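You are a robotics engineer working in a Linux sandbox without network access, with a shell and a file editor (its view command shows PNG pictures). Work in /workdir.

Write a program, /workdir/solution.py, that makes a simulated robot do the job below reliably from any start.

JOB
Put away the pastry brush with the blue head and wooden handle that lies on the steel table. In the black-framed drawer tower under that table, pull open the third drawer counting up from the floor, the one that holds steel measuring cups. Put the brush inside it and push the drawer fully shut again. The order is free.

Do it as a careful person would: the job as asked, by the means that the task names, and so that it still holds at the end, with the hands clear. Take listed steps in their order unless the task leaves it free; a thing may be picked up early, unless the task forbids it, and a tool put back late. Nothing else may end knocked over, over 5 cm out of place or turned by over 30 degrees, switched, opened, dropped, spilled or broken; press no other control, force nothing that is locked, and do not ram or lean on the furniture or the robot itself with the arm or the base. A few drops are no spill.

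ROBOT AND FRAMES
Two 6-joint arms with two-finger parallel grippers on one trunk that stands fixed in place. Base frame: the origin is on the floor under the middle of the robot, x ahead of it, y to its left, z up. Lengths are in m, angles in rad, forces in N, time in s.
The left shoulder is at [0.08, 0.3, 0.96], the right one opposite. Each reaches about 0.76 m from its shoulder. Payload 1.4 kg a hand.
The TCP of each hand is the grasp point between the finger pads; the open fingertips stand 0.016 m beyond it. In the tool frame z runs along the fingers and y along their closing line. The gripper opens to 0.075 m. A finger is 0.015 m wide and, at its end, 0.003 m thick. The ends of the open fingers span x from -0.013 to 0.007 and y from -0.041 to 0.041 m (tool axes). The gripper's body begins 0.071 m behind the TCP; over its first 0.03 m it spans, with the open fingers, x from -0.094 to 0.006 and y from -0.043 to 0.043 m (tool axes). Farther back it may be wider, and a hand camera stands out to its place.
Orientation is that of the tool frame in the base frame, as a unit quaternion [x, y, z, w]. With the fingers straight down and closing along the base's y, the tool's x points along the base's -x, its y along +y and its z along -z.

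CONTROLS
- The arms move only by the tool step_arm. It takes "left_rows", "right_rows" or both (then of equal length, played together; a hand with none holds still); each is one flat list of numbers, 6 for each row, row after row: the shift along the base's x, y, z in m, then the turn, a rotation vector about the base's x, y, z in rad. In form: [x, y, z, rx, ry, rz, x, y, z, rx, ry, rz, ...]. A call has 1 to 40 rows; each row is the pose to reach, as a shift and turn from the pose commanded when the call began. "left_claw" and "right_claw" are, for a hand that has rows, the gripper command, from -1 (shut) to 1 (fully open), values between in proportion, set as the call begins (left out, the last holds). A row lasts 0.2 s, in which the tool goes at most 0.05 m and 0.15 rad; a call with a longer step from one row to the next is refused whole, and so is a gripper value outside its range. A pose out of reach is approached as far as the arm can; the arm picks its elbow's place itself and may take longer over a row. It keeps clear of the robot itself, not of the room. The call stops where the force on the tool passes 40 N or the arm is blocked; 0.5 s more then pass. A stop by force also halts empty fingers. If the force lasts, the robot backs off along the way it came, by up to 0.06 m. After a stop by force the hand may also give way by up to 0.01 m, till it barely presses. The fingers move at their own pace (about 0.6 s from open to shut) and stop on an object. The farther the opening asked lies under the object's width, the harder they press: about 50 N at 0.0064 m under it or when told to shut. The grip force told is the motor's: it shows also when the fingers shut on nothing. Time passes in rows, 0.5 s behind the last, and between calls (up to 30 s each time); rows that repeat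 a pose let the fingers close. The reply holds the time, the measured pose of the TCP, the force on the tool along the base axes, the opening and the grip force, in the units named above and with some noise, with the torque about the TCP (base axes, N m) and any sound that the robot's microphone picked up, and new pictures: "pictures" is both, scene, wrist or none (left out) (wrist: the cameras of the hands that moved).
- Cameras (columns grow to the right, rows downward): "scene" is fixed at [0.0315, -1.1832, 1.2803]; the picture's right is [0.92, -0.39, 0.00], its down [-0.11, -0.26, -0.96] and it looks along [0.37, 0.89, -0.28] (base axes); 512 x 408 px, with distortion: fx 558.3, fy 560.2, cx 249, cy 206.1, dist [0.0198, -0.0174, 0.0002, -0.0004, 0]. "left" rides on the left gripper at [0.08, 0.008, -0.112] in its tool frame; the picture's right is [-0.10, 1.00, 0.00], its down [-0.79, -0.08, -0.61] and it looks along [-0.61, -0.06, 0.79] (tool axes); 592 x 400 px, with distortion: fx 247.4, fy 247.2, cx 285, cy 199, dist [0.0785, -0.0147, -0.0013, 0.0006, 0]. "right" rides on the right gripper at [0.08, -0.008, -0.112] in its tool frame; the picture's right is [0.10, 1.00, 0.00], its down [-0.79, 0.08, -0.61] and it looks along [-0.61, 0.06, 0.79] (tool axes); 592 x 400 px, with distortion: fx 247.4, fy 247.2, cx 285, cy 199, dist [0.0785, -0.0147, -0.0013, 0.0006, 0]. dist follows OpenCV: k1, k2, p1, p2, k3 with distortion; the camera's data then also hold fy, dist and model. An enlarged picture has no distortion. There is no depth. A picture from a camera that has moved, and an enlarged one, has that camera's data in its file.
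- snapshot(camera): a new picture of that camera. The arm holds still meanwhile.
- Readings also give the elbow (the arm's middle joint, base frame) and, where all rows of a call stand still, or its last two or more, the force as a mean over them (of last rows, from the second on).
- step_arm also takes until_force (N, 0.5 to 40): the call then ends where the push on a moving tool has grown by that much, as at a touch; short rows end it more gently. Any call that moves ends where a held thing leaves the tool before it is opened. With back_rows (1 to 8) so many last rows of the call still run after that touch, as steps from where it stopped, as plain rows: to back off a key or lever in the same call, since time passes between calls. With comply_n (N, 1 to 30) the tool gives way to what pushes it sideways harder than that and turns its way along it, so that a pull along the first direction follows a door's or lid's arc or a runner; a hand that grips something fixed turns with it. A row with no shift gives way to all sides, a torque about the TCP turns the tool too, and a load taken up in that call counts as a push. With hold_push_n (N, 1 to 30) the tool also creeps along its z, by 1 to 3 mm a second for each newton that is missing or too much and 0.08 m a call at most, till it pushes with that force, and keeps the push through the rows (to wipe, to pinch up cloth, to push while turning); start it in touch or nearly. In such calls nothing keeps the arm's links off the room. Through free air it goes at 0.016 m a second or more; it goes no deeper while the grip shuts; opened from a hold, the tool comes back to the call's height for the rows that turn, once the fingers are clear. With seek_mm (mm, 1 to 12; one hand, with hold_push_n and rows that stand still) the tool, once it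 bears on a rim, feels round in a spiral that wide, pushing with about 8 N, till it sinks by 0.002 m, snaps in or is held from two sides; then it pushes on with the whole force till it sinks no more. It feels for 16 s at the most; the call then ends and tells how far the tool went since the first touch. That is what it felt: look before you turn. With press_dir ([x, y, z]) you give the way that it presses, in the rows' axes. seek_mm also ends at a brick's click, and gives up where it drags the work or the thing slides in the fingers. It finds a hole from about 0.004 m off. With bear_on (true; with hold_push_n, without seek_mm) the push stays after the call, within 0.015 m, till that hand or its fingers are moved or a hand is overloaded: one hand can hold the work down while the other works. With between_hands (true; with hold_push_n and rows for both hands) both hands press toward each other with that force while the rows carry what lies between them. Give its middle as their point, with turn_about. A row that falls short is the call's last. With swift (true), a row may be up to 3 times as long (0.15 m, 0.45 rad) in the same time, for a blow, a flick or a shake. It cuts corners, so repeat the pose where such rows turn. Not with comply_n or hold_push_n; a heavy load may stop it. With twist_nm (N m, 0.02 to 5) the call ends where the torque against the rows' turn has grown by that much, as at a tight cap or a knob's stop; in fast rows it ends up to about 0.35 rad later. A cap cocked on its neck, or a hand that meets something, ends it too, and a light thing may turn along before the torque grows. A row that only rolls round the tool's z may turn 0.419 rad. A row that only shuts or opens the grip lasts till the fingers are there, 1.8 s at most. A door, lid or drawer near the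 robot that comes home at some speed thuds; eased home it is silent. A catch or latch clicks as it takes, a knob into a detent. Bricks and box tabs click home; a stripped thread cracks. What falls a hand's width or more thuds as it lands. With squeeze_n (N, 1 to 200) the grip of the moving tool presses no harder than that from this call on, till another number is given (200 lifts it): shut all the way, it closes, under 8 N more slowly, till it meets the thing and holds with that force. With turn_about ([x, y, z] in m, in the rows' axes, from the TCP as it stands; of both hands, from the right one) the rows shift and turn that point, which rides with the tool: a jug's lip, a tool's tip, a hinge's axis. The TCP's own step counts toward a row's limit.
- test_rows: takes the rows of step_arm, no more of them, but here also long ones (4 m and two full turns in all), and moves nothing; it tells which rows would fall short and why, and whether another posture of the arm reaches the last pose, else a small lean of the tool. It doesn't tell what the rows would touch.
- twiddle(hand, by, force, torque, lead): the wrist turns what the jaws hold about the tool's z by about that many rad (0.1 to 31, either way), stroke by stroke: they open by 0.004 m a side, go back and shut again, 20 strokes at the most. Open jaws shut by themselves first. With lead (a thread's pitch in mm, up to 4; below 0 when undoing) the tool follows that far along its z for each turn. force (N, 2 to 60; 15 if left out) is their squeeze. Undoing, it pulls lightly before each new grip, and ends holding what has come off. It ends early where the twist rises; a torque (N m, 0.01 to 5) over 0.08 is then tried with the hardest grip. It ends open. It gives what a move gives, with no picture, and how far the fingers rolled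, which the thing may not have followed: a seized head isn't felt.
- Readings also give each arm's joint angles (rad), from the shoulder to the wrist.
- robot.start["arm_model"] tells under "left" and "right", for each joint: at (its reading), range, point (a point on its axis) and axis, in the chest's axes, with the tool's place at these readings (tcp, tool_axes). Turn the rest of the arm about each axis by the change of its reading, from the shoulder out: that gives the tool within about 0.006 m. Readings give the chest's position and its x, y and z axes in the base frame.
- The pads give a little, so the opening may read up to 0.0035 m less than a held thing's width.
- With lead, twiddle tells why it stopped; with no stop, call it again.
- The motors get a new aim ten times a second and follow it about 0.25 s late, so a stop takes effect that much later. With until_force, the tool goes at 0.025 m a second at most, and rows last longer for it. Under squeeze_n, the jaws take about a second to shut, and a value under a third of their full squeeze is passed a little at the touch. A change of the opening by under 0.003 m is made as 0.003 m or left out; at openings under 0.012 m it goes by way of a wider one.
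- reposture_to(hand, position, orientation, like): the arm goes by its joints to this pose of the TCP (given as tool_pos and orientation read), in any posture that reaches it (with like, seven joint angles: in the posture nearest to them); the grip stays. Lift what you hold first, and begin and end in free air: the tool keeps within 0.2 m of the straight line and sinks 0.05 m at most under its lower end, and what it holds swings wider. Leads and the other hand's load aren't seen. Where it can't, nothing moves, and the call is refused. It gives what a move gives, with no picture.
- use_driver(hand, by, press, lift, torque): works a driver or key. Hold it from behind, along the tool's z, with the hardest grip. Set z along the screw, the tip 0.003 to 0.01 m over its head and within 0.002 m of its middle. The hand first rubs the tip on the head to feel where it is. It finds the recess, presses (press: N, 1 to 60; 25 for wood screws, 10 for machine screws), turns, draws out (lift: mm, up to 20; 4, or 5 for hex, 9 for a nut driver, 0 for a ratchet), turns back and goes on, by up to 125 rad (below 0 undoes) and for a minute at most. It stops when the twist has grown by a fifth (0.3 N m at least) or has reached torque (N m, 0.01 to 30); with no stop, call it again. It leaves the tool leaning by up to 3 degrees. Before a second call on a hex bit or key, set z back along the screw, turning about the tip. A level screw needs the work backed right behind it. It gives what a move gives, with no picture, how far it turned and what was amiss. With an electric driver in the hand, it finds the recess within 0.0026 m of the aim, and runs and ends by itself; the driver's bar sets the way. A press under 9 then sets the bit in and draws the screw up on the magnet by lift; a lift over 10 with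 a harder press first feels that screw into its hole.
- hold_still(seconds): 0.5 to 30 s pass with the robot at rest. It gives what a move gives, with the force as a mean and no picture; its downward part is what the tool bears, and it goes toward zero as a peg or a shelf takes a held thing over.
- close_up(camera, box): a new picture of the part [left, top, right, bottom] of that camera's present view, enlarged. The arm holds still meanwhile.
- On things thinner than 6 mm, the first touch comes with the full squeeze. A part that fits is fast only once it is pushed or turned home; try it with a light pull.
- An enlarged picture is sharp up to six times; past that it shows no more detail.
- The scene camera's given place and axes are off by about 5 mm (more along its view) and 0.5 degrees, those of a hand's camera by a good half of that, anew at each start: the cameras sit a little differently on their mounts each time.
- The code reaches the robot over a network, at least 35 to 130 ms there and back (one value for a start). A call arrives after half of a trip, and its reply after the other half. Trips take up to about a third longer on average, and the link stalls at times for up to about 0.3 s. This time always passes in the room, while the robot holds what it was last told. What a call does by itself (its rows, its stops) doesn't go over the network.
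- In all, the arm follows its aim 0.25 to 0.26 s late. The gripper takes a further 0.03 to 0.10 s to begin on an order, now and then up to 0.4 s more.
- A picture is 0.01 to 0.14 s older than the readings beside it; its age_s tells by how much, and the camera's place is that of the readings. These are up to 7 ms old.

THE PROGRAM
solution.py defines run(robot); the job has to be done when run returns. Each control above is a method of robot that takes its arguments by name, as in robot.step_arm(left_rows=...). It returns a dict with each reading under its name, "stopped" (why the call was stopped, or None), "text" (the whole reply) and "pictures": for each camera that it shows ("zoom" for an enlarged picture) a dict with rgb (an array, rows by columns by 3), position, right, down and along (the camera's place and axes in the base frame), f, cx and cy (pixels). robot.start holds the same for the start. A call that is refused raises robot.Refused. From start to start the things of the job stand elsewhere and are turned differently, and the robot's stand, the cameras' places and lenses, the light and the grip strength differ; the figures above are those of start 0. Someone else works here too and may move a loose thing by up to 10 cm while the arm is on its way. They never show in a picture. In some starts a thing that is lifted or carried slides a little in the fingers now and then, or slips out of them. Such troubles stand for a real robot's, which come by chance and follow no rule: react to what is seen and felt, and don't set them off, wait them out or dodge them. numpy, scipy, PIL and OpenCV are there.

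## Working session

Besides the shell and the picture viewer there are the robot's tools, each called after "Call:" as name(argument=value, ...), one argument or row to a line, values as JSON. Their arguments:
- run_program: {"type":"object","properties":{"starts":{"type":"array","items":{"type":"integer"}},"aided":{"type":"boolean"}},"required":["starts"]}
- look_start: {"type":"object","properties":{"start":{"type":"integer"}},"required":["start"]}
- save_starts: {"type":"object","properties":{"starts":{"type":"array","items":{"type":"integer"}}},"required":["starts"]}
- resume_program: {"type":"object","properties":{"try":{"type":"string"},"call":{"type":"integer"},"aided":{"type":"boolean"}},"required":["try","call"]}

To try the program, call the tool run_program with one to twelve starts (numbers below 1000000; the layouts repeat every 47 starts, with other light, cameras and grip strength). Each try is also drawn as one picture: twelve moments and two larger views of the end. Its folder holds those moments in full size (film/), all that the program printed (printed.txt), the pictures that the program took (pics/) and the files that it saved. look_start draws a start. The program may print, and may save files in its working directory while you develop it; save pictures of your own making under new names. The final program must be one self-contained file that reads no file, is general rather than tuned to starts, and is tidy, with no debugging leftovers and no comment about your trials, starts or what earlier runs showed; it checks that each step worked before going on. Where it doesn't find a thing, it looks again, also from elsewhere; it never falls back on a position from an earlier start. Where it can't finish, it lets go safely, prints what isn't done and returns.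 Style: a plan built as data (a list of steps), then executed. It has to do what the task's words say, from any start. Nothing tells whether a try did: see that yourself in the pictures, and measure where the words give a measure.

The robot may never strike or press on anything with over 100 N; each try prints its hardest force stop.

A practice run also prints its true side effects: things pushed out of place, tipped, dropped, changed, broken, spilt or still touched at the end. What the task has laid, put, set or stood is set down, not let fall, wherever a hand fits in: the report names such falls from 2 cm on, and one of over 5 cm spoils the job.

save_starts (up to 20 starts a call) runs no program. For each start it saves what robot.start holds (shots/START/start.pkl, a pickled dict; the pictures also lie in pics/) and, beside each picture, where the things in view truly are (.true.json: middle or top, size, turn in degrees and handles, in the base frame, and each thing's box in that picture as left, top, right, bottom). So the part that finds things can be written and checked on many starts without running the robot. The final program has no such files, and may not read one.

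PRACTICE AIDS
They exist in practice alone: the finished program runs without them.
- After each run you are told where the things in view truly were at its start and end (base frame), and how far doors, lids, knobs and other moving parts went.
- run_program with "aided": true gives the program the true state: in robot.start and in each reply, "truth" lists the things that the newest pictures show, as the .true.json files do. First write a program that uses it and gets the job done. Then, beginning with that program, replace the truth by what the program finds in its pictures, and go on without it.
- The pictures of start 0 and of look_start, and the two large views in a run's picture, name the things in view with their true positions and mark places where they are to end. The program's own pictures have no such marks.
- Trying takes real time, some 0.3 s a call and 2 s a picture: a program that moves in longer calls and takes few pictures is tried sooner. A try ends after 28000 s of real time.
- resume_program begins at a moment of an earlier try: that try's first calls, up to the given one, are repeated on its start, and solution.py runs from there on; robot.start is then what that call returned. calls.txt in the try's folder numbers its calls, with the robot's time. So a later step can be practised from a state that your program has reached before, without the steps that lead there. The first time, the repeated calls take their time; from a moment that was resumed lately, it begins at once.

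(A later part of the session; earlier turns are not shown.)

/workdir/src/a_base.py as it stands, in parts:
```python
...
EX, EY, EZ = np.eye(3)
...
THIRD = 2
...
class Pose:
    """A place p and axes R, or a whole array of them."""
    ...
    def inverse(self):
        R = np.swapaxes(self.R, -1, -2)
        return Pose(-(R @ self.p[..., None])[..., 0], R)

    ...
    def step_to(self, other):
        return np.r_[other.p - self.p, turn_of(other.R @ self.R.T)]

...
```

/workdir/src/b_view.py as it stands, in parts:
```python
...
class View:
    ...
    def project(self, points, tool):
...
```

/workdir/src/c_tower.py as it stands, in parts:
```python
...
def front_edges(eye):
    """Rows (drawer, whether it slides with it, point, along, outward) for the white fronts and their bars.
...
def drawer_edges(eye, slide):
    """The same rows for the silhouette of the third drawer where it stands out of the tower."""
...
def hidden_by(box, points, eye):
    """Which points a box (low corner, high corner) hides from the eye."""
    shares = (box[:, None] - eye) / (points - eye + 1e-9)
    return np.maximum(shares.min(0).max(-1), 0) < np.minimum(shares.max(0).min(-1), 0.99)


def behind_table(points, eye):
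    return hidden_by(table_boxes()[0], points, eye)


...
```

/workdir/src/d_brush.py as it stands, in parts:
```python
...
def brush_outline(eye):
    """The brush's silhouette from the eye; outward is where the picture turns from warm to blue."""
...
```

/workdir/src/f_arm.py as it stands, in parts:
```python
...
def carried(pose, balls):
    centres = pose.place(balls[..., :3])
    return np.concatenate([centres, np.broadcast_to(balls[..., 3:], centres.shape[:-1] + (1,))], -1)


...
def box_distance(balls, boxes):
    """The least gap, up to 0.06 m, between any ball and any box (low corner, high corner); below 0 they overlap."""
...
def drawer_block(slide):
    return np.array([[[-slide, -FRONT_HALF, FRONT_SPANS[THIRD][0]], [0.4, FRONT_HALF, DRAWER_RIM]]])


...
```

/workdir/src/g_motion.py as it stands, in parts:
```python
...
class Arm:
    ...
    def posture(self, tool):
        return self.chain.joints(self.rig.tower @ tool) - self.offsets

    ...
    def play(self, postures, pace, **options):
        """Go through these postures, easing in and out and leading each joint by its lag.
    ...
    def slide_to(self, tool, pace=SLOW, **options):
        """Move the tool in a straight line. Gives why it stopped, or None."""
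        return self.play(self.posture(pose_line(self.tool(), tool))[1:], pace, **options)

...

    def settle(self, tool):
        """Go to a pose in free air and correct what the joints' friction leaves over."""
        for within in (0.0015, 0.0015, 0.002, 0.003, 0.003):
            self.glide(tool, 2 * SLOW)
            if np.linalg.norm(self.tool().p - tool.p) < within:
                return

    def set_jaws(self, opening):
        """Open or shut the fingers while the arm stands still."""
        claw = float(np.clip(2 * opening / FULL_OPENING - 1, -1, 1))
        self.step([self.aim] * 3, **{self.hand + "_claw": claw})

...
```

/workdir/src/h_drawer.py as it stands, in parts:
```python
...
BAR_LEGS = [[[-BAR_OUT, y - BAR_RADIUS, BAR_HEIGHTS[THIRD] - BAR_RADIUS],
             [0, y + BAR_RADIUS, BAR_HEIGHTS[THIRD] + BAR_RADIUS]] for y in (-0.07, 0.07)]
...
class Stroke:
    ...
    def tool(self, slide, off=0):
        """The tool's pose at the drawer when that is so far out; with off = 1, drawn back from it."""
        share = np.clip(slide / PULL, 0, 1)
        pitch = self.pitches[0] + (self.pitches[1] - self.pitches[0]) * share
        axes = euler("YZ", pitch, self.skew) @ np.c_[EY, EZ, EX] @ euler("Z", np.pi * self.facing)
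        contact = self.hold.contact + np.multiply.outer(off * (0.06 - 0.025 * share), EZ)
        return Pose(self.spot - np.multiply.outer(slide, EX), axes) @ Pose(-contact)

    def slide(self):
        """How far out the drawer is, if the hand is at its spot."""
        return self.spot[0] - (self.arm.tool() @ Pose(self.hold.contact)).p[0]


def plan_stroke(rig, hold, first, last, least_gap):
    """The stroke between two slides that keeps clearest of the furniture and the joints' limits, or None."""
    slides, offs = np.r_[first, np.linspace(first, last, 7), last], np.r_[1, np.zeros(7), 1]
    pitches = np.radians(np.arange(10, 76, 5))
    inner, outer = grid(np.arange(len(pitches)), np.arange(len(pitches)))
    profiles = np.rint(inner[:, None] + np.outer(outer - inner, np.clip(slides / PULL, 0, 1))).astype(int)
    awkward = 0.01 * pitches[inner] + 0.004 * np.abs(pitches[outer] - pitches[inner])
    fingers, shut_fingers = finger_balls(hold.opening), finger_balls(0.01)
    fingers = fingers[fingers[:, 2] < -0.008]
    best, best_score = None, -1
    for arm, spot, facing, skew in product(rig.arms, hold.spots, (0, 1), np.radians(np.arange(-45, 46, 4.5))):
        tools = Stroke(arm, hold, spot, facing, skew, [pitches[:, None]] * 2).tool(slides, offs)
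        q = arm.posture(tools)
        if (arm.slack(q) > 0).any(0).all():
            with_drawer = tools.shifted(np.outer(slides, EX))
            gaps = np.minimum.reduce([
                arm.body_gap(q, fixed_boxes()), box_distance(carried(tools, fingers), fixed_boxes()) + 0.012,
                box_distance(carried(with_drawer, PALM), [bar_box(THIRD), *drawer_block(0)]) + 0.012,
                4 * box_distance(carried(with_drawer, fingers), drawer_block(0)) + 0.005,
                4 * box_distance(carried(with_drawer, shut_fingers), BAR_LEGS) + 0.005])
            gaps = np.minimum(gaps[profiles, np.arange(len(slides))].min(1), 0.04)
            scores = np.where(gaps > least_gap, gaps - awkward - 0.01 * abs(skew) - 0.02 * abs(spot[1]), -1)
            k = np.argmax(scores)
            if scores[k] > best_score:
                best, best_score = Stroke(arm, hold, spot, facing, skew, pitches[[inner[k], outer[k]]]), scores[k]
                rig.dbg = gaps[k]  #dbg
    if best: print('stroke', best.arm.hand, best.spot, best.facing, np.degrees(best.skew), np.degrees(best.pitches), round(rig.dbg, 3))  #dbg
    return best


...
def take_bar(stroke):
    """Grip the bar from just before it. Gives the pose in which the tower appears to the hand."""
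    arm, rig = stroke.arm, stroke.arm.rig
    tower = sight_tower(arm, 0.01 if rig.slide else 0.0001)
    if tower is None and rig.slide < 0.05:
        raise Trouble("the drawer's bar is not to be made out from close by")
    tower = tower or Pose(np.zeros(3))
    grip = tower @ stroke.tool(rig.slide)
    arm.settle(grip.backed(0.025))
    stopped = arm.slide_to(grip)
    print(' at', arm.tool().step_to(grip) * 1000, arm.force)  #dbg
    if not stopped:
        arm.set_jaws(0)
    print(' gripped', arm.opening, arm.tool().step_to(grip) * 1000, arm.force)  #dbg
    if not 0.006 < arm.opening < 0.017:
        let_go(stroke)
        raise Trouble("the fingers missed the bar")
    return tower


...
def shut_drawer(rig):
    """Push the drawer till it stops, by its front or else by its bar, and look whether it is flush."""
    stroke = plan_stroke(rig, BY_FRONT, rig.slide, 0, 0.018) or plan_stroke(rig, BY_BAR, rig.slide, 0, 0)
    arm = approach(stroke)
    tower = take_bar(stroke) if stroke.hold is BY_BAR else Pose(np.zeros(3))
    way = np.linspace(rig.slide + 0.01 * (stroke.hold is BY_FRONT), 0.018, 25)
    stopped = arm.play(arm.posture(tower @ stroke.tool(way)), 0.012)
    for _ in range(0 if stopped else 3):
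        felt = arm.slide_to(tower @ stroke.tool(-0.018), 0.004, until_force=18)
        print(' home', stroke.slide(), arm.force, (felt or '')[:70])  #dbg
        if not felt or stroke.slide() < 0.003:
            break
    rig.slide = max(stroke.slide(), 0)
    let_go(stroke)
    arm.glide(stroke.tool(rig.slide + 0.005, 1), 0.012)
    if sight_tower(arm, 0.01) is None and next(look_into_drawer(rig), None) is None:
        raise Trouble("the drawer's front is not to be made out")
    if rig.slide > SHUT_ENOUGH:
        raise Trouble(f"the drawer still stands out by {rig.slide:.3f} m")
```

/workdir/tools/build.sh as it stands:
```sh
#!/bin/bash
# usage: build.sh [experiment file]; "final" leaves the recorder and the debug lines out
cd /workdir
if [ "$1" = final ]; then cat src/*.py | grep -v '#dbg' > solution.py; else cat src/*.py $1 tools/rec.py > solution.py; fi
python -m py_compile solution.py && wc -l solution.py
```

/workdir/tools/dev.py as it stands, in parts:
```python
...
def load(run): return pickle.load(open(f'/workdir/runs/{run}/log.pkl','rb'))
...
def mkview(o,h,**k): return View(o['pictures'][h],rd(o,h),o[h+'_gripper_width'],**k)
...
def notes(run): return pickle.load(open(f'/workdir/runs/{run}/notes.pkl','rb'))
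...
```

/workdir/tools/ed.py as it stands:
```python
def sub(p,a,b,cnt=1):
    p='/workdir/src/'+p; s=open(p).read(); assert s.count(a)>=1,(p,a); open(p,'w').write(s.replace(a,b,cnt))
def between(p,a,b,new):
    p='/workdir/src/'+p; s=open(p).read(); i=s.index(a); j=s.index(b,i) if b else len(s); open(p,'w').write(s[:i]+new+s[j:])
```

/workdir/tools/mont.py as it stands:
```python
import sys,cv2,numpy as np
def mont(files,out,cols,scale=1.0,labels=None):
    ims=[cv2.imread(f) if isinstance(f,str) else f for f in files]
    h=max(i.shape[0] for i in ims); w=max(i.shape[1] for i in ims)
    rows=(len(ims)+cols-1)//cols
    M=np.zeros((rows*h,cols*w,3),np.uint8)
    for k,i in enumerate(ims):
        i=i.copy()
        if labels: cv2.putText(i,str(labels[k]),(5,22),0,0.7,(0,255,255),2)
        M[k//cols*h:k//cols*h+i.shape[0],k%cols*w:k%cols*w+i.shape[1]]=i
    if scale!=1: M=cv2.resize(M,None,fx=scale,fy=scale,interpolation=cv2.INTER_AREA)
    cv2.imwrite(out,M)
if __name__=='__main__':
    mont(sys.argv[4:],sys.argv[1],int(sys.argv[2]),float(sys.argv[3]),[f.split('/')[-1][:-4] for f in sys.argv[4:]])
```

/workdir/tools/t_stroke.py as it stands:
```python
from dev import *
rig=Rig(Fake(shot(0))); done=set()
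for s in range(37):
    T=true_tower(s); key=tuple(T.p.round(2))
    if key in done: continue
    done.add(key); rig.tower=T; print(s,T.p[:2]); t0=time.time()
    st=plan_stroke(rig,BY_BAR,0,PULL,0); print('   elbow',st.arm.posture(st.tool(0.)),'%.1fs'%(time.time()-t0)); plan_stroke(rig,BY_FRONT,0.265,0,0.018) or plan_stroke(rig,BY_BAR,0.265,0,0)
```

```bash
cd /workdir/tools; python - <<'E'
from ed import *
sub('h_drawer.py','''                4 * box_distance(carried(with_drawer, fingers), drawer_block(0)) + 0.005,
                4 * box_distance(carried(with_drawer, shut_fingers), BAR_LEGS) + 0.005])''','''                4 * box_distance(carried(with_drawer, fingers), drawer_block(0)) + 0.015,
                3 * box_distance(carried(with_drawer, shut_fingers), BAR_LEGS) + 0.015])''')
sub('g_motion.py','''    def settle(self, tool):''','''    def feel_to(self, tool, force, enough):
        """Move gently toward a pose till something stops the tool within enough of it, or for the third time.

        The joints' friction alone can feel like a touch.
        """
        for _ in range(3):
            felt = self.slide_to(tool, 0.004, until_force=force)
            print('  feel', self.tool().step_to(tool) * np.repeat([1000, 57.3], 3), self.force, (felt or '')[:70])  #dbg
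            if not felt or np.linalg.norm(self.tool().p - tool.p) < enough:
                return

    def settle(self, tool):''')
between('h_drawer.py','    stopped = arm.slide_to(grip)','    print(\' gripped','''    arm.feel_to(grip, 15, 0.008)
    arm.set_jaws(0)
''')
between('h_drawer.py','    stopped = arm.play(arm.posture(tower @ stroke.tool(way)), 0.012)','    rig.slide = max(stroke.slide(), 0)','''    if not arm.play(arm.posture(tower @ stroke.tool(way)), 0.012):
        arm.feel_to(tower @ stroke.tool(-0.018), 18, 0.025)
''')
E
python t_stroke.py | grep -A2 "^25\|^0\|^20"; cd ..; tools/build.sh
```

```text
0 [0.623 0.086]
stroke left [-0.024  0.025  0.59 ] 0 0.0 [25. 70.] 0.035
   elbow [-0.542  1.689  1.281 -0.901 -0.487  1.322] 1.2s
--
20 [0.723 0.086]
stroke left [-0.024  0.04   0.59 ] 1 0.0 [30. 45.] 0.024
   elbow [-0.263  1.79   0.868 -0.548 -0.227 -1.705] 0.7s
--
25 [ 0.784 -0.238]
stroke right [-0.024 -0.05   0.59 ] 0 22.5 [25. 10.] 0.008
   elbow [ 0.12   1.964  0.624 -0.572  0.436  1.946] 0.4s
1607 solution.py
```

Call:
run_program(
  starts=[119,50,77,74,81,67],
  aided=true,
)

```text
start 119: the program ran to its end; ended at 286 s after 123 calls; force stops 1, the hardest at 43 N; side effects: none; picture: runs/015_start119/film.png
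truly, at the start (base frame, m): third tower drawer middle [0.91, -0.364, 0.541], slid to 0.0 (shut 0.0, open 0.27); pastry brush middle [0.711, -0.511, 0.906], turned -79.0 degrees; glass jar middle [0.474, -0.587, 0.58], turned -135.0 degrees
truly, at the end (base frame, m): third tower drawer middle [0.91, -0.364, 0.541], slid to -0.0 (shut 0.0, open 0.27); glass jar middle [0.474, -0.587, 0.58], turned -135.0 degrees
truly, parts that move: third tower drawer slides from 0 (shut) to 270 (open) mm: 0 at the start, 0 to 252.3 on the way, -0 at the end; fourth tower drawer slides from 0 (shut) to 270 (open) mm: 0 at the start, 0 to 0 on the way, 0 at the end; top tower drawer slides from 0 (shut) to 270 (open) mm: 0 at the start, 0 to 0 on the way, 0 at the end; second tower drawer slides from 0 (shut) to 270 (open) mm: 0 at the start, 0 to 0 on the way, 0 at the end
the brush in the drawer 83
  grip 11 11 0.0 0 [-1.7812 -0.4651 -0.8468  0.0741 -0.6584  0.0263] 0.0161 ('true', array([ 0.0902, -0.2783,  0.958 ]), -8, 2)
place 0.0059 [ 0.1325 -0.0007  0.5329] [22.3428  9.58   16.2984] [-0.0044 -0.0037  1.    ]
  sight right 1 48 0.98 0.2545 [ 0.6221 -3.4769 -2.2488 -0.2951  0.0953  0.0358]
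  grip 11 11 0.0 0 [-0.012  -0.0377  0.067   0.0897 -0.1163 -0.0071] 0.0161 ('true', array([-0.1298, -0.0123,  0.657 ]), 22, 20)
  down [-1.8125 -3.8284 -4.2478 -0.1113  0.3937  0.1207] [-2.9342 -5.5678  4.5   ] 0.0161
    ('true', array([-0.124 , -0.0039,  0.546 ]), 22, 19)
== see that the brush lies inside 96
  sight right 1 71 0.82 0.2562 [ 1.1647 -4.8691 -2.6327 -0.0346 -0.9511  0.144 ]
  inside 0.518 [0.1501 0.0042 0.5055] 22.797296607457746 ('true', array([0.1431, 0.0592, 0.656 ]), 4, 0)
== push the drawer shut 99
stroke right [-0.024 -0.05   0.59 ] 0 22.5 [30. 10.] 0.008
  sight right 1 157 0.89 0.2543 [ 2.1856 -0.351  -1.9885 -0.0042 -0.3385  0.0162]
  feel [-0.7227  0.3564  1.2774  0.0625 -0.2366 -0.1326] [-2.0601 -2.1831  4.    ] 
 gripped 0.0104 [-1.1244  0.0938 -0.2005  7.911   7.2655 -0.9846] [-1.353  -2.1862  3.9   ]
  feel [30.5419 -2.2761 -2.3969  2.7704  3.6167 -0.2416] [ 4.1937  5.0023 -4.7   ] stopped in row 6 (right hand): the force on the tool changed by as muc
  feel [29.6906 -2.3013 -1.9906  3.4746  3.895  -0.3811] [ 2.6993  2.8167 -3.3   ] stopped in row 4 (right hand): the force on the tool changed by as muc
  feel [28.3439 -2.681  -1.7752  3.5949  4.4272 -0.668 ] [ 1.132   0.1365 -0.3   ] stopped in row 5 (right hand): the force on the tool changed by as muc
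  sight right 1 135 0.93 0.0097 [-0.0929 -1.6687 -0.4424 -0.1409 -0.1677 -0.3603]
Could not push the drawer shut: the drawer still stands out by 0.010 m.
== push the drawer shut 113
stroke right [ 0.    -0.115  0.59 ] 0 9.0 [20. 20.] 0.028
  feel [29.32   -0.9971  7.695  -0.3349 -0.857  -0.1396] [ 1.8526  2.6773 -3.7   ] stopped in row 8 (right hand): the force on the tool changed by as muc
  feel [29.0271 -0.5875  8.8009  0.1019 -0.7627 -0.3244] [ 0.8455 -0.5701 -1.1   ] stopped in row 5 (right hand): the force on the tool changed by as muc
  feel [28.8751 -0.7382  9.2053  0.1364 -0.8694 -0.4407] [ 0.7041 -0.5694 -1.3   ] stopped in row 4 (right hand): the force on the tool changed by as muc
  sight right 1 76 0.96 0.0011 [-0.0519  1.0234 -1.308  -0.1249 -0.3843 -0.5898]
== take the hands away 123
The brush is in the third drawer, and the drawer is shut.

start 50: the program ran to its end; ended at 258 s after 102 calls; force stops 0; side effects: none; picture: runs/015_start50/film.png
truly, at the start (base frame, m): third tower drawer middle [0.8, -0.114, 0.541], slid to 0.0 (shut 0.0, open 0.27); pastry brush middle [0.761, -0.156, 0.906], turned 149.0 degrees; small tray middle [0.829, 0.235, 0.912], turned -93.0 degrees
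truly, at the end (base frame, m): third tower drawer middle [0.8, -0.114, 0.541], slid to -0.0 (shut 0.0, open 0.27); pastry brush middle [0.758, -0.124, 0.524], turned -174.0 degrees; small tray middle [0.829, 0.235, 0.912], turned -93.0 degrees
truly, parts that move: third tower drawer slides from 0 (shut) to 270 (open) mm: 0 at the start, 0 to 266.1 on the way, -0 at the end; fourth tower drawer slides from 0 (shut) to 270 (open) mm: 0 at the start, 0 to 0 on the way, 0 at the end; top tower drawer slides from 0 (shut) to 270 (open) mm: 0 at the start, 0 to 0 on the way, 0 at the end; second tower drawer slides from 0 (shut) to 270 (open) mm: 0 at the start, 0 to 0 on the way, 0 at the end
close 58 0.88 0.34788914120019226 [ 6.8812  5.0379 -0.0154  0.0903  0.138  -0.0255]
  touch [-1.0219 -0.3369 -0.4445 -0.0698  0.6307 -0.0223] [-1.4952  0.3232  1.2   ] elbow 0.5235353953639732
  closed 0.035 0.036
  shift to [-0.0701 -0.1189  0.8977] 130.0 0.037533634837976386
brush [-0.0844 -0.1026  0.8956] 129.77831846506237 ('true', array([-0.0885, -0.0983,  0.906 ]), 129, 0)
 pinch right station 0.078 pitch/skew/tilt [55.  0.  0.]
  close 66 1.0 0.41116641087127853 [-1.0099  2.4709  0.7835  0.3375  0.2206  0.226 ]
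  touch [-0.1143  0.3358  2.4932  0.0044  0.2843  0.0909] [1.2262 1.6812 3.5   ] elbow 1.3365047415617919
  closed 0.0352 0.036
== lay the brush in the drawer 72
  grip 47 48 0.0 0 [ 0.9802  2.4799 -0.7839 -0.4717  0.2316  2.2879] 0.035 ('true', array([0.15 , 0.055, 0.656]), 3, 0)
place 0.0102 [ 0.1373 -0.0121  0.5312] [-177.1789   -7.9515   -2.8002] [-0.1755 -0.0403  1.    ]
  sight right 1 46 0.9 0.2573 [ 5.7893 -0.4281 -2.0519  0.3807 -0.3297  0.293 ]
  grip 42 49 0.0 0 [ 5.105   0.0396  2.0356  0.1963 -0.57   -0.4568] 0.035 ('true', array([ 0.1585, -0.0554,  0.656 ]), 5, 0)
place 0.0109 [ 0.1409 -0.0075  0.5306] [-173.4693   -7.6072   -4.021 ] [-0.1858 -0.0602  1.    ]
  sight right 1 46 0.88 0.2573 [ 5.1102 -0.7747 -2.4917  0.4119 -0.193   0.3442]
  grip 42 50 0.0 0 [ 1.0222 -0.0676  0.566  -0.2804  0.0624  0.1097] 0.035 ('true', array([ 0.1589, -0.0556,  0.656 ]), 5, 0)
  down [-0.549   2.0212  3.4092  0.1702  0.0087  0.2021] [-1.9074 -0.4711  2.4   ] 0.035
    ('true', array([ 0.1589, -0.0556,  0.656 ]), 5, 0)
== see that the brush lies inside 89
  sight right 16 66 0.76 0.262 [-0.7133  0.6407 -2.2077 -0.2192 -0.7038  0.4186]
  inside 0.518 [ 0.1366 -0.0089  0.514 ] -173.29699424076168 ('true', array([-0.1283, -0.011 ,  0.524 ]), -175, 0)
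== push the drawer shut 92
stroke right [ 0.    -0.115  0.59 ] 1 0.0 [20. 70.] 0.035
  feel [24.9546  4.7024 10.6092  1.3447 -2.6394  1.0835] [0.6073 0.4911 0.5   ] stopped in row 11 (right hand): the force on the tool changed by as mu
  feel [25.2473  4.4977 13.1116  1.5026 -2.8425  0.9944] [ 0.1059  0.3985 -2.    ] stopped in row 4 (right hand): the force on the tool changed by as muc
  feel [23.8593  5.6011 13.7236  1.2399 -2.7022  0.8104] [-2.6027 -0.1615  2.4   ] stopped in row 5 (right hand): the force on the tool changed by as muc
  sight right 1 149 0.82 0.002 [-2.0756 -0.0923 -2.0204  0.3113  0.511  -0.46  ]
== take the hands away 102
The brush is in the third drawer, and the drawer is shut.

start 77: the program ran to its end; ended at 274 s after 110 calls; force stops 0; side effects: none; picture: runs/015_start77/film.png
truly, at the start (base frame, m): third tower drawer middle [0.85, 0.086, 0.541], slid to 0.0 (shut 0.0, open 0.27); pastry brush middle [0.649, -0.008, 0.906], turned -82.0 degrees; small tray middle [0.786, 0.435, 0.912], turned -93.0 degrees; glass jar middle [0.7, -0.38, 0.58], turned -90.0 degrees
truly, at the end (base frame, m): third tower drawer middle [0.85, 0.086, 0.541], slid to -0.0 (shut 0.0, open 0.27); small tray middle [0.786, 0.435, 0.912], turned -93.0 degrees; glass jar middle [0.7, -0.38, 0.58], turned -90.0 degrees
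truly, parts that move: third tower drawer slides from 0 (shut) to 270 (open) mm: 0 at the start, 0 to 268.7 on the way, -0 at the end; top tower drawer slides from 0 (shut) to 270 (open) mm: 0 at the start, 0 to 0 on the way, 0 at the end; fourth tower drawer slides from 0 (shut) to 270 (open) mm: 0 at the start, 0 to 0 on the way, 0 at the end; second tower drawer slides from 0 (shut) to 270 (open) mm: 0 at the start, 0 to 0 on the way, 0 at the end
66,  0.906 ]), -30, 0)
 pinch left station -0.075 pitch/skew/tilt [60.  0.  0.]
  close 66 1.0 0.4056365210444582 [ 1.8501  0.5544 -0.6063 -0.0974 -0.3242  0.2223]
  touch [-0.1196  0.6206  4.1194  0.1309  0.2661 -0.2209] [-0.9925  0.5148  0.8   ] elbow 1.0645410194470508
  closed 0.0165 0.017036363636363634
== lay the brush in the drawer 81
  grip 11 11 0.0 0 [ 0.115   2.4886 -0.2373 -0.0152 -0.2976 -0.2145] 0.0165 ('true', array([-0.0584, -0.0604,  0.956 ]), -29, 1)
place 0.0126 [ 0.1355 -0.0155  0.5282] [1.1155 6.6164 2.1402] [-0.154 -0.016  1.   ]
  sight left 2 33 0.67 0.263 [ 3.4047  1.6333 -5.5954  0.0539 -0.1322  0.3451]
  grip 11 11 0.0 0 [-0.9335  0.7636  0.1194  0.0546  0.0394 -0.0701] 0.0165 ('true', array([-0.1387, -0.0152,  0.648 ]), 1, 8)
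place 0.0126 [ 0.1377 -0.0141  0.5281] [3.0384 6.5419 1.9039] [-0.2001 -0.0259  1.    ]
  sight left 2 31 0.67 0.263 [ 4.3014  4.1696 -5.9903  0.0293 -0.0627  0.6432]
  grip 11 11 0.0 0 [-0.4274  0.0129  0.3807  0.0213  0.0566 -0.0026] 0.0165 ('true', array([-0.1407, -0.0132,  0.648 ]), 3, 8)
place 0.0126 [ 0.1392 -0.0136  0.5279] [3.1026 6.414  1.7859] [-0.1956 -0.0248  1.    ]
  sight left 2 32 0.68 0.263 [ 2.7518  1.8188 -6.2433  0.0987 -0.0979  0.4288]
  grip 13 13 0.0 0 [-0.9906  0.0789  0.5906  0.0094  0.072  -0.0088] 0.0165 ('true', array([-0.1427, -0.0102,  0.646 ]), 3, 8)
place 0.0129 [ 0.139 -0.015  0.527] [1.597  5.8658 1.8825] [-0.1616 -0.0166  1.    ]
  sight left 2 35 0.71 0.263 [ 2.5239  1.2546 -6.3684  0.1681 -0.0838  0.4144]
  grip 11 11 0.0 0 [-0.1289  0.0394  0.2217  0.0396  0.0656 -0.009 ] 0.0165 ('true', array([-0.1392, -0.0135,  0.647 ]), 1, 8)
  down [-1.4052  1.2648  1.0671  0.2015  0.1924  0.0037] [-3.8887  0.7602  3.    ] 0.0165
    ('true', array([-0.1162, -0.0168,  0.536 ]), 0, 7)
== see that the brush lies inside 97
  sight left 16 34 0.67 0.2634 [ 0.6157  3.2926 -6.0252  0.1488 -0.4126  0.7576]
  sight left 16 67 0.74 0.2647 [ 1.4978 -1.0259 -5.3512  0.4832 -0.041  -0.5463]
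  inside 0.518 [ 0.1532 -0.018   0.5096] 1.0870435346377791 ('true', array([-0.1169, -0.0169,  0.524 ]), 1, 0)
== push the drawer shut 102
stroke left [0.    0.115 0.59 ] 0 0.0 [20. 55.] 0.035
  feel [19.1229  0.3957  5.364  -1.0487 -0.8988 -0.6902] [ 1.0965 -0.2184 -1.8   ] stopped in row 10 (left hand): the force on the tool changed by as muc
  sight left 1 145 0.82 0.0015 [ 0.3679 -5.4918  3.3213  0.1447 -0.0099  0.2242]
== take the hands away 110
The brush is in the third drawer, and the drawer is shut.

start 74: the program ran to its end; ended at 263 s after 102 calls; force stops 0; side effects: none; picture: runs/015_start74/film.png
truly, at the start (base frame, m): third tower drawer middle [0.8, -0.014, 0.541], slid to 0.0 (shut 0.0, open 0.27); pastry brush middle [0.667, -0.079, 0.906], turned 120.0 degrees; small tray middle [0.683, 0.335, 0.912], turned -93.0 degrees; glass jar middle [0.65, -0.48, 0.58], turned -90.0 degrees
truly, at the end (base frame, m): third tower drawer middle [0.8, -0.014, 0.541], slid to -0.0 (shut 0.0, open 0.27); pastry brush middle [0.751, -0.021, 0.524], turned -165.0 degrees; small tray middle [0.683, 0.335, 0.912], turned -93.0 degrees; glass jar middle [0.65, -0.48, 0.58], turned -90.0 degrees
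truly, parts that move: third tower drawer slides from 0 (shut) to 270 (open) mm: 0 at the start, 0 to 263 on the way, -0 at the end; fourth tower drawer slides from 0 (shut) to 270 (open) mm: 0 at the start, 0 to 0 on the way, 0 at the end; top tower drawer slides from 0 (shut) to 270 (open) mm: 0 at the start, 0 to 0 on the way, 0 at the end; second tower drawer slides from 0 (shut) to 270 (open) mm: 0 at the start, 0 to 0 on the way, 0 at the end
t [55.  0.  0.]
  close 50 0.76 0.31669324775084384 [-0.3046 -0.471   1.5117 -0.1046  0.6827 -0.0246]
  touch [-0.767  -0.4451 -1.6182 -0.179   0.4571 -0.0751] [2.1102 1.0802 4.8   ] elbow 1.490970124028985
  closed 0.0353 0.036
== lay the brush in the drawer 72
  grip 45 50 0.0 0 [ 4.199  -1.5545  1.1864  0.0764  0.31   -1.6072] 0.0353 ('true', array([-0.0735, -0.0295,  0.958 ]), -157, 1)
place 0.0127 [ 0.1393 -0.0092  0.5302] [-174.4723   -7.3744   -3.3759] [-0.0702 -0.0114  1.    ]
  sight right 1 38 0.79 0.2569 [11.1017 -2.3623 -0.8247  0.8508 -0.3987  0.4176]
  grip 40 52 0.0 0 [ 3.0634 -0.44    3.2109 -0.2476 -3.6222 -0.7699] 0.0353 ('true', array([-0.1465, -0.0152,  0.659 ]), -173, 8)
place 0.013 [ 0.1385 -0.0108  0.5293] [-176.6682   -6.8312   -0.0583] [-0.1103 -0.0013  1.    ]
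  sight right 1 37 0.84 0.2569 [11.0851 -3.2426 -1.1075  0.7279 -0.1484 -0.095 ]
  grip 45 50 9.0 0 [ 8.1878 -0.0507 -0.1757 -0.0901  3.3172 -0.1784] 0.0353 ('true', array([-0.1542, -0.0172,  0.657 ]), -176, 11)
place 0.0114 [ 0.1523 -0.0069  0.5287] [-172.853    -6.4203   -0.5216] [-0.1672 -0.0161  1.    ]
  sight right 2 38 0.73 0.2569 [ 9.6791 -3.8215 -1.322   0.7495 -0.1552  0.053 ]
  grip 41 50 0.0 0 [ 5.8529 -0.0217  4.1012 -0.1646 -3.5516 -0.0103] 0.0353 ('true', array([-0.1556, -0.0173,  0.66  ]), -173, 7)
place 0.0113 [ 0.1548 -0.0003  0.5265] [-164.3025   -5.1414   -0.7104] [-0.1596 -0.0416  1.    ]
  sight right 1 53 0.84 0.2569 [-0.8981  1.2763 -1.0483 -0.1204 -0.4891  0.1834]
  grip 41 51 0.0 -0.012 [-11.0916   0.1629  -2.731    0.0826   2.5892   0.1591] 0.0353 ('true', array([-0.1596, -0.0152,  0.66  ]), -164, 9)
  down [ 0.303  -0.628   2.0538  0.1083  0.0346  0.1184] [-3.0108 -1.4782  3.5   ] 0.035
    ('true', array([-0.1395, -0.0103,  0.54  ]), -165, 9)
== see that the brush lies inside 88
  sight right 16 72 0.74 0.2537 [-3.2679  2.8431 -2.0369 -0.3663 -1.0582 -0.0107]
  sight right 16 47 0.76 0.2533 [ 3.7662 -0.8303 -0.8473 -0.0585 -0.251   0.0768]
  inside 0.518 [ 0.1322 -0.0079  0.509 ] -164.45648109197538 ('true', array([-0.1413, -0.0101,  0.524 ]), -165, 0)
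== push the drawer shut 93
stroke left [0.    0.115 0.59 ] 0 0.0 [25. 65.] 0.032
  feel [24.2562  3.413   3.59   -1.3228 -2.1478  0.0421] [ 0.4993 -0.1034 -0.7   ] stopped in row 9 (left hand): the force on the tool changed by as much
  sight left 1 150 0.85 0.0013 [ 3.2353  7.0209 -1.0166  0.0123 -0.6571  0.4466]
== take the hands away 102
The brush is in the third drawer, and the drawer is shut.

start 81: the program ran to its end; ended at 293 s after 115 calls; force stops 0; side effects: none; picture: runs/015_start81/film.png
truly, at the start (base frame, m): third tower drawer middle [0.8, -0.014, 0.541], slid to 0.0 (shut 0.0, open 0.27); pastry brush middle [0.718, -0.111, 0.906], turned 130.0 degrees; small tray middle [0.719, 0.335, 0.912], turned -93.0 degrees; mug middle [0.779, 0.276, 0.948], turned -90.0 degrees; glass jar middle [0.65, -0.48, 0.58], turned -90.0 degrees
truly, at the end (base frame, m): third tower drawer middle [0.8, -0.014, 0.541], slid to -0.0 (shut 0.0, open 0.27); pastry brush middle [0.741, -0.036, 0.524], turned 180.0 degrees; small tray middle [0.719, 0.335, 0.912], turned -93.0 degrees; mug middle [0.779, 0.276, 0.948], turned -90.0 degrees; glass jar middle [0.65, -0.48, 0.58], turned -90.0 degrees
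truly, parts that move: third tower drawer slides from 0 (shut) to 270 (open) mm: 0 at the start, 0 to 262 on the way, -0 at the end; fourth tower drawer slides from 0 (shut) to 270 (open) mm: 0 at the start, 0 to 0 on the way, 0 at the end; top tower drawer slides from 0 (shut) to 270 (open) mm: 0 at the start, 0 to 0 on the way, 0 at the end; second tower drawer slides from 0 (shut) to 270 (open) mm: 0 at the start, 0 to 0 on the way, 0 at the end
9135 1.4723 0.1983 0.1055 0.1926]
  touch [-0.0369 -0.2244  0.1631 -0.0601 -0.065   0.1349] [2.5228 1.9712 6.2   ] elbow 1.4434978242086889
  closed 0.035 0.036
== lay the brush in the drawer 75
  grip 45 50 0.0 0 [ 9.1068 -1.3712  3.3103 -0.1589 -0.1411 -0.5936] 0.035 ('true', array([-0.0619, -0.0716,  0.96  ]), -169, 1)
place 0.0133 [ 0.141  -0.0151  0.5278] [-178.715    -5.9123   -0.3647] [-0.0988 -0.0021  1.    ]
  sight right 1 45 0.96 0.2625 [ 1.145  12.2947 -1.9474 -3.1234  0.3885 -0.1669]
  grip 41 54 0.0 -0.012 [-9.2828  0.5989  3.8913  0.2639 -6.173   0.1325] 0.035 ('true', array([-0.1559, -0.0245,  0.66  ]), -180, 7)
place 0.0123 [ 0.1379 -0.0181  0.5199] [179.6306  -1.1603  -2.8794] [-0.1425 -0.0126  1.    ]
  sight right 1 43 0.93 0.2625 [-1.507   1.2971 -2.2634 -0.6014  0.4057 -0.125 ]
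  grip 46 54 0.0 0 [-4.2474 -0.7774 -3.6434  0.0633  5.2489 -0.6321] 0.035 ('true', array([-0.1555, -0.0255,  0.648 ]), -181, 8)
place 0.0118 [ 0.1313 -0.0128  0.5253] [-175.5239   -4.4028   -3.2074] [-0.0759 -0.0122  1.    ]
  sight right 1 39 0.93 0.2625 [ 8.2128  3.7226 -2.4722 -1.1471  0.5369 -0.0042]
  grip 52 54 0.0 0 [-5.0938  0.6249 -4.2856  0.2043  1.0049  0.3248] 0.035 ('true', array([-0.1496, -0.0222,  0.652 ]), -177, 7)
place 0.0115 [ 0.1306 -0.0201  0.5253] [-179.9708   -4.3866   -0.8196] [-0.0718  0.0004  1.    ]
  sight right 1 38 1.0 0.2625 [ 9.0742  3.715  -0.8968 -1.3468  0.3344 -0.3135]
  grip 39 50 9.0 0 [ 7.3927 -0.72   -1.9076  0.4619  4.1296 -0.3361] 0.035 ('true', array([-0.142 , -0.0271,  0.652 ]), 180, 5)
  down [-0.0423  0.3982  2.3885  0.326  -0.019   0.1558] [-2.6111 -1.2775  3.5   ] 0.035
    ('true', array([-0.139 , -0.0261,  0.533 ]), 180, 5)
== see that the brush lies inside 94
  sight right 1 50 0.89 0.2553 [ 3.4616  1.0085 -2.7875 -0.5151 -0.0075 -0.2404]
  sight right 1 65 0.87 0.2615 [-6.5429  0.603  -2.7887 -0.2669 -0.6368 -0.6371]
  sight left 1 97 1.0 0.2617 [ 0.6105 -8.8221 -3.5091 -1.0394 -3.9957 -0.3176]
  inside 0.518 [ 0.1155 -0.0245  0.5138] -179.58136290119165 ('true', array([0.151 , 0.0531, 0.656 ]), 4, 0)
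== push the drawer shut 103
stroke left [0.    0.115 0.59 ] 0 0.0 [25. 65.] 0.032
  feel [ 4.097   2.7441  5.593  -0.361  -1.185   0.5961] [-4.105  -0.5649  2.6   ] 
  sight left 16 119 0.69 0.0035 [-0.9894  3.0725 -3.7456  0.9062 -1.5609 -0.1498]
  sight right 1 215 0.97 0.0008 [-1.3049 -1.4766 -0.1226 -0.3207  0.2283 -0.4599]
== take the hands away 115
The brush is in the third drawer, and the drawer is shut.

start 67: the program ran to its end; ended at 207 s after 82 calls; force stops 0; side effects: none; picture: runs/015_start67/film.png
truly, at the start (base frame, m): third tower drawer middle [0.9, 0.086, 0.541], slid to 0.0 (shut 0.0, open 0.27); pastry brush middle [0.659, -0.025, 0.906], turned 40.0 degrees; small tray middle [0.769, 0.435, 0.912], turned -93.0 degrees; mug middle [0.829, 0.376, 0.948], turned -90.0 degrees
truly, at the end (base frame, m): third tower drawer middle [0.9, 0.086, 0.541], slid to -0.0 (shut 0.0, open 0.27); small tray middle [0.769, 0.435, 0.912], turned -93.0 degrees; mug middle [0.829, 0.376, 0.948], turned -90.0 degrees
truly, parts that move: third tower drawer slides from 0 (shut) to 270 (open) mm: 0 at the start, 0 to 270 on the way, -0 at the end; top tower drawer slides from 0 (shut) to 270 (open) mm: 0 at the start, 0 to 0 on the way, 0 at the end; fourth tower drawer slides from 0 (shut) to 270 (open) mm: 0 at the start, 0 to 0 on the way, 0 at the end; second tower drawer slides from 0 (shut) to 270 (open) mm: 0 at the start, 0 to 0 on the way, 0 at the end
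.076  0.039  0.107  0.057  0.039]
{'left': [11, 12, 11, 13, 11, 10, 11, 9, 7, 5, 5, 6, 6, 8, 11, 7], 'right': [6, 4, 2, -2, 6, 4, 3, 1, 3, 1, -4, -3, 2, 4, 4, 3]}
== pick up the brush 25
brush [-0.0581 -0.1089  0.9019] 40.11317906902907 ('true', array([-0.064 , -0.1087,  0.906 ]), 40, 0)
 rake? left merit 0.70 top 0 station -0.03 pull 0.048 gap 0.019 across 0.99 swerve/pitch/roll [-10.  30.   0.]
 rake? right merit 0.59 top 0 station -0.03 pull 0.037 gap 0.032 across 0.72 swerve/pitch/roll [-30.  30.   0.]
 shift merit 1.2
 pinch right station -0.08 pitch/skew/tilt [26.  0.  0.]
  close 62 0.94 0.0 [ 0.3634 -1.4292  0.6939  0.0786 -0.1707  0.3368]
  touch [-1.3413  0.2595  0.6868  0.0121  0.641  -0.161 ] [-0.2034  0.4986  2.4   ] elbow 1.752125248445988
  closed 0.0164 0.017109090909090907
  shift to [-0.0704 -0.0808  0.9017] -19.999999999999996 0.03859841847919372
brush [-0.0558 -0.0821  0.8974] -20.23071003919387 ('true', array([-0.0722, -0.0767,  0.905 ]), -20, 0)
 pinch left station -0.075 pitch/skew/tilt [50.  0.  0.]
  close 66 1.0 0.37373514217759635 [ 2.9206  1.6851 -1.1284  0.015  -0.0574  0.1   ]
  touch [ 0.14    0.2407 -0.3582  0.204   0.1015 -0.2796] [ 1.3115 -1.6912  3.4   ] elbow 1.1262398564428246
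  closed 0.0164 0.017036363636363634
== lay the brush in the drawer 58
  grip 11 11 0.0 0 [-0.768   2.2064 -0.5678 -0.0158 -0.2363 -0.1547] 0.0164 ('true', array([-0.0823, -0.0718,  0.954 ]), -19, 1)
place 0.0128 [ 0.1521 -0.0141  0.5281] [1.631  6.5807 0.3704] [-0.1903 -0.0075  1.    ]
  sight left 1 49 0.92 0.2597 [ 1.7095 -2.2266  0.2866  0.1004 -0.561   0.2867]
  grip 13 13 0.0 0 [-0.4049  0.3447  0.2296  0.0134  0.1704 -0.0201] 0.0164 ('true', array([-0.1336, -0.0124,  0.655 ]), 2, 8)
  down [-1.875   1.5774  0.0709 -0.0387  0.1388  0.0459] [-5.6127  1.862   4.    ] 0.0164
    ('true', array([-0.1076, -0.0132,  0.536 ]), 2, 7)
== see that the brush lies inside 71
  sight left 1 59 0.98 0.2616 [ 8.9071  0.1757 -0.3261 -0.1467 -0.335  -0.2993]
  inside 0.518 [ 0.1605 -0.0162  0.5165] 1.4047071111744553 ('true', array([-0.1082, -0.0134,  0.524 ]), 2, 0)
== push the drawer shut 74
stroke left [0.    0.115 0.59 ] 1 4.5 [30. 40.] 0.029
  feel [22.8643  0.7866  2.4398  0.2705 -0.7315  0.6442] [-6.8029  0.459   4.4   ] stopped in row 7 (left hand): the force on the tool changed by as much
  sight left 1 85 0.92 0.0016 [-6.3621 -6.733  -2.0137  0.6297 -0.6282  1.9052]
== take the hands away 82
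The brush is in the third drawer, and the drawer is shut.
```

```bash
cd /workdir/tools; python - <<'E'
from dev import *
ims=[];lab=[]
for r,k in (('015_start77',0),('015_start74',0),('015_start81',0),('014_start52',0),('015_start119',0),('015_start50',0)):
    L=load(r); N=notes(r); held=[n for n in N if n['tag']=='held'][1+k]; n=[n for n in N if n['tag']=='tower' and n['i']==held['i']][0]
    v=mkview(L[n['i']][2],n['hand']); im=cv2.resize(v.rgb[...,::-1],None,fx=1.35,fy=1.35,interpolation=cv2.INTER_CUBIC)
    def dr(P,t,col):
        for u in v.project(P,t):
            if np.abs(u).max()<2000: cv2.circle(im,(int((u[0]*1.35+0.17)*16),int((u[1]*1.35+0.17)*16)),18,col,-1,cv2.LINE_AA,4)
    t=Pose(*n['fit']); eye=(t@v.mount).p; rows=front_edges(eye); sl=n['fslide']
    rows=np.vstack([rows[(rows[:,0]!=THIRD)&~hidden_by(drawer_block(sl)[0],rows[:,2:5],eye)],drawer_edges(eye,sl)])
    P=rows[:,2:5]+sl*np.outer((rows[:,0]==THIRD)*rows[:,1],-EX); dr(P[~behind_table(P,eye)],t,(0,0,255))
    rel=Pose(*held['pose']).inverse()@Pose(*held['tool']); dr(brush_outline((rel@v.mount).p)[0],rel,(0,255,0))
    ims.append(im); lab.append(f"{r} {n['count']} {n['share']:.2f}")
mont(ims,'/workdir/view/a.png',2,1,lab)
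E
```

```text
(no output)
```

View /workdir/view/a.png

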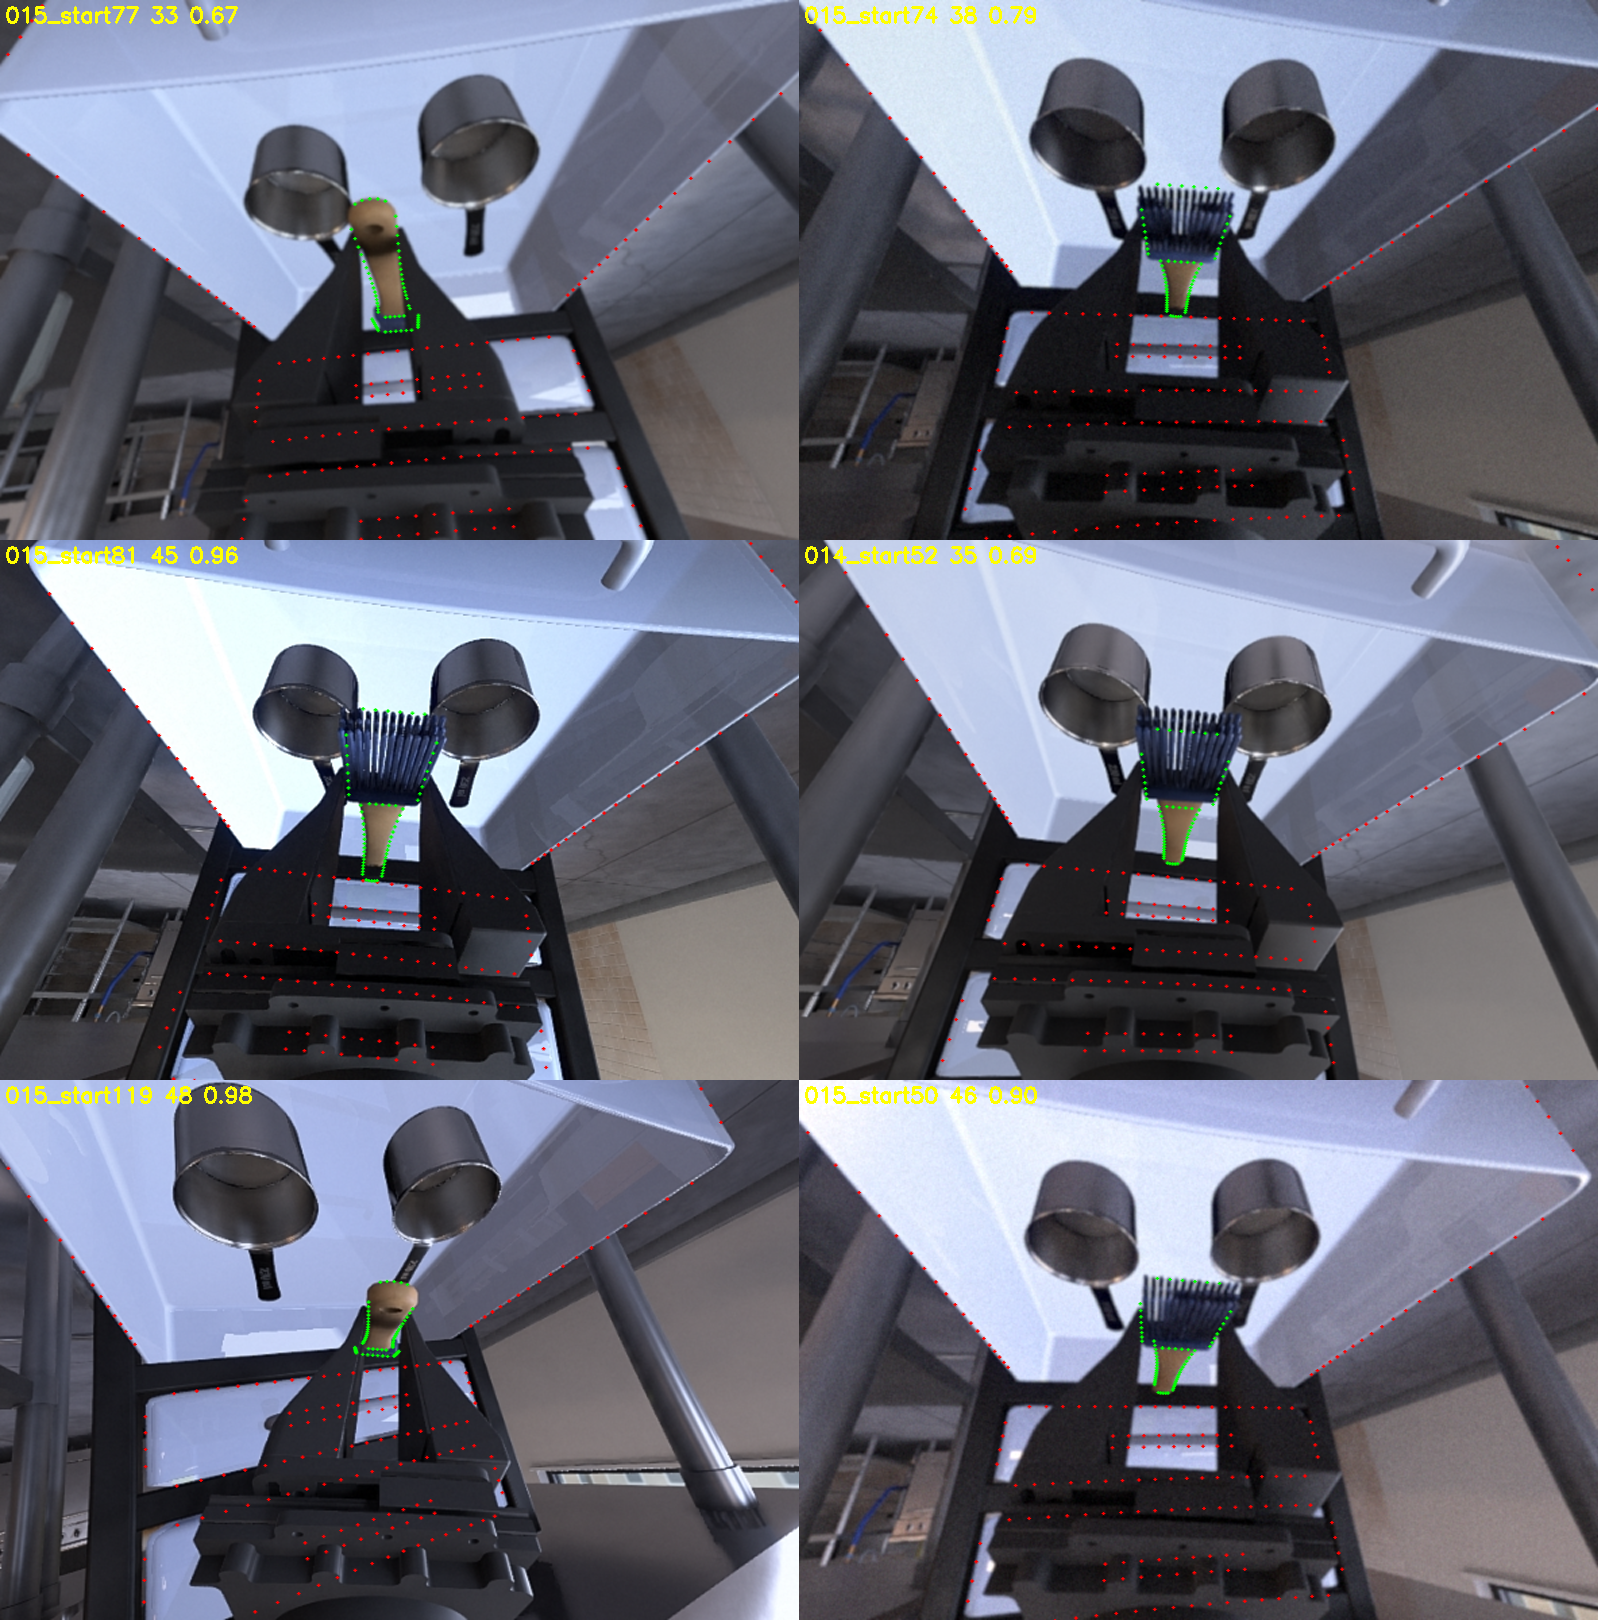

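```bash
cd /workdir/tools; python - <<'E'
from dev import *
L=load('015_start74'); N=notes('015_start74')
n=[n for n in N if n['tag']=='tower' and n['fslide']>0.2][0]
for t in L[n['i']][2]['truth']: print(t)
E
```

```text
{'name': 'third tower drawer', 'centre': [0.537, -0.014, 0.541], 'handles': [[0.336, -0.014, 0.59]], 'moves': 'slides', 'axis': [-1.0, 0.0, 0.0], 'now': 0.263, 'shut_open': [0.0, 0.27]}
{'name': 'pastry brush', 'centre': [0.667, -0.079, 0.906], 'size': [0.206, 0.036, 0.011], 'yaw': 120.0, 'tilt': 0, 'foot_top_z': [0.9, 0.911], 'handles': [[0.686, -0.112, 0.905]]}
{'name': 'inside of the third tower drawer', 'top': [0.541, -0.014, 0.518], 'size': [0.28, 0.34], 'yaw': -90.0}
{'name': 'measuring cup', 'centre': [0.507, 0.046, 0.544], 'size': [0.165, 0.078, 0.052], 'yaw': 8.0, 'tilt': 0, 'foot_top_z': [0.518, 0.571], 'handles': [[0.555, 0.053, 0.568]]}
{'name': 'measuring cup', 'centre': [0.527, -0.084, 0.544], 'size': [0.165, 0.078, 0.052], 'yaw': 10.0, 'tilt': 0, 'foot_top_z': [0.518, 0.571], 'handles': [[0.575, -0.076, 0.568]]}
{'name': 'small tray', 'centre': [0.683, 0.335, 0.912], 'size': [0.235, 0.27, 0.024], 'yaw': -93.0, 'tilt': 0, 'foot_top_z': [0.9, 0.924]}
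{'name': 'top tower drawer', 'centre': [0.8, -0.014, 0.755], 'handles': [[0.599, -0.014, 0.78]], 'moves': 'slides', 'axis': [-1.0, 0.0, 0.0], 'now': 0.0, 'shut_open': [0.0, 0.27]}
{'name': 'fourth tower drawer', 'centre': [0.8, -0.014, 0.66], 'handles': [[0.599, -0.014, 0.685]], 'moves': 'slides', 'axis': [-1.0, 0.0, 0.0], 'now': 0.0, 'shut_open': [0.0, 0.27]}
```

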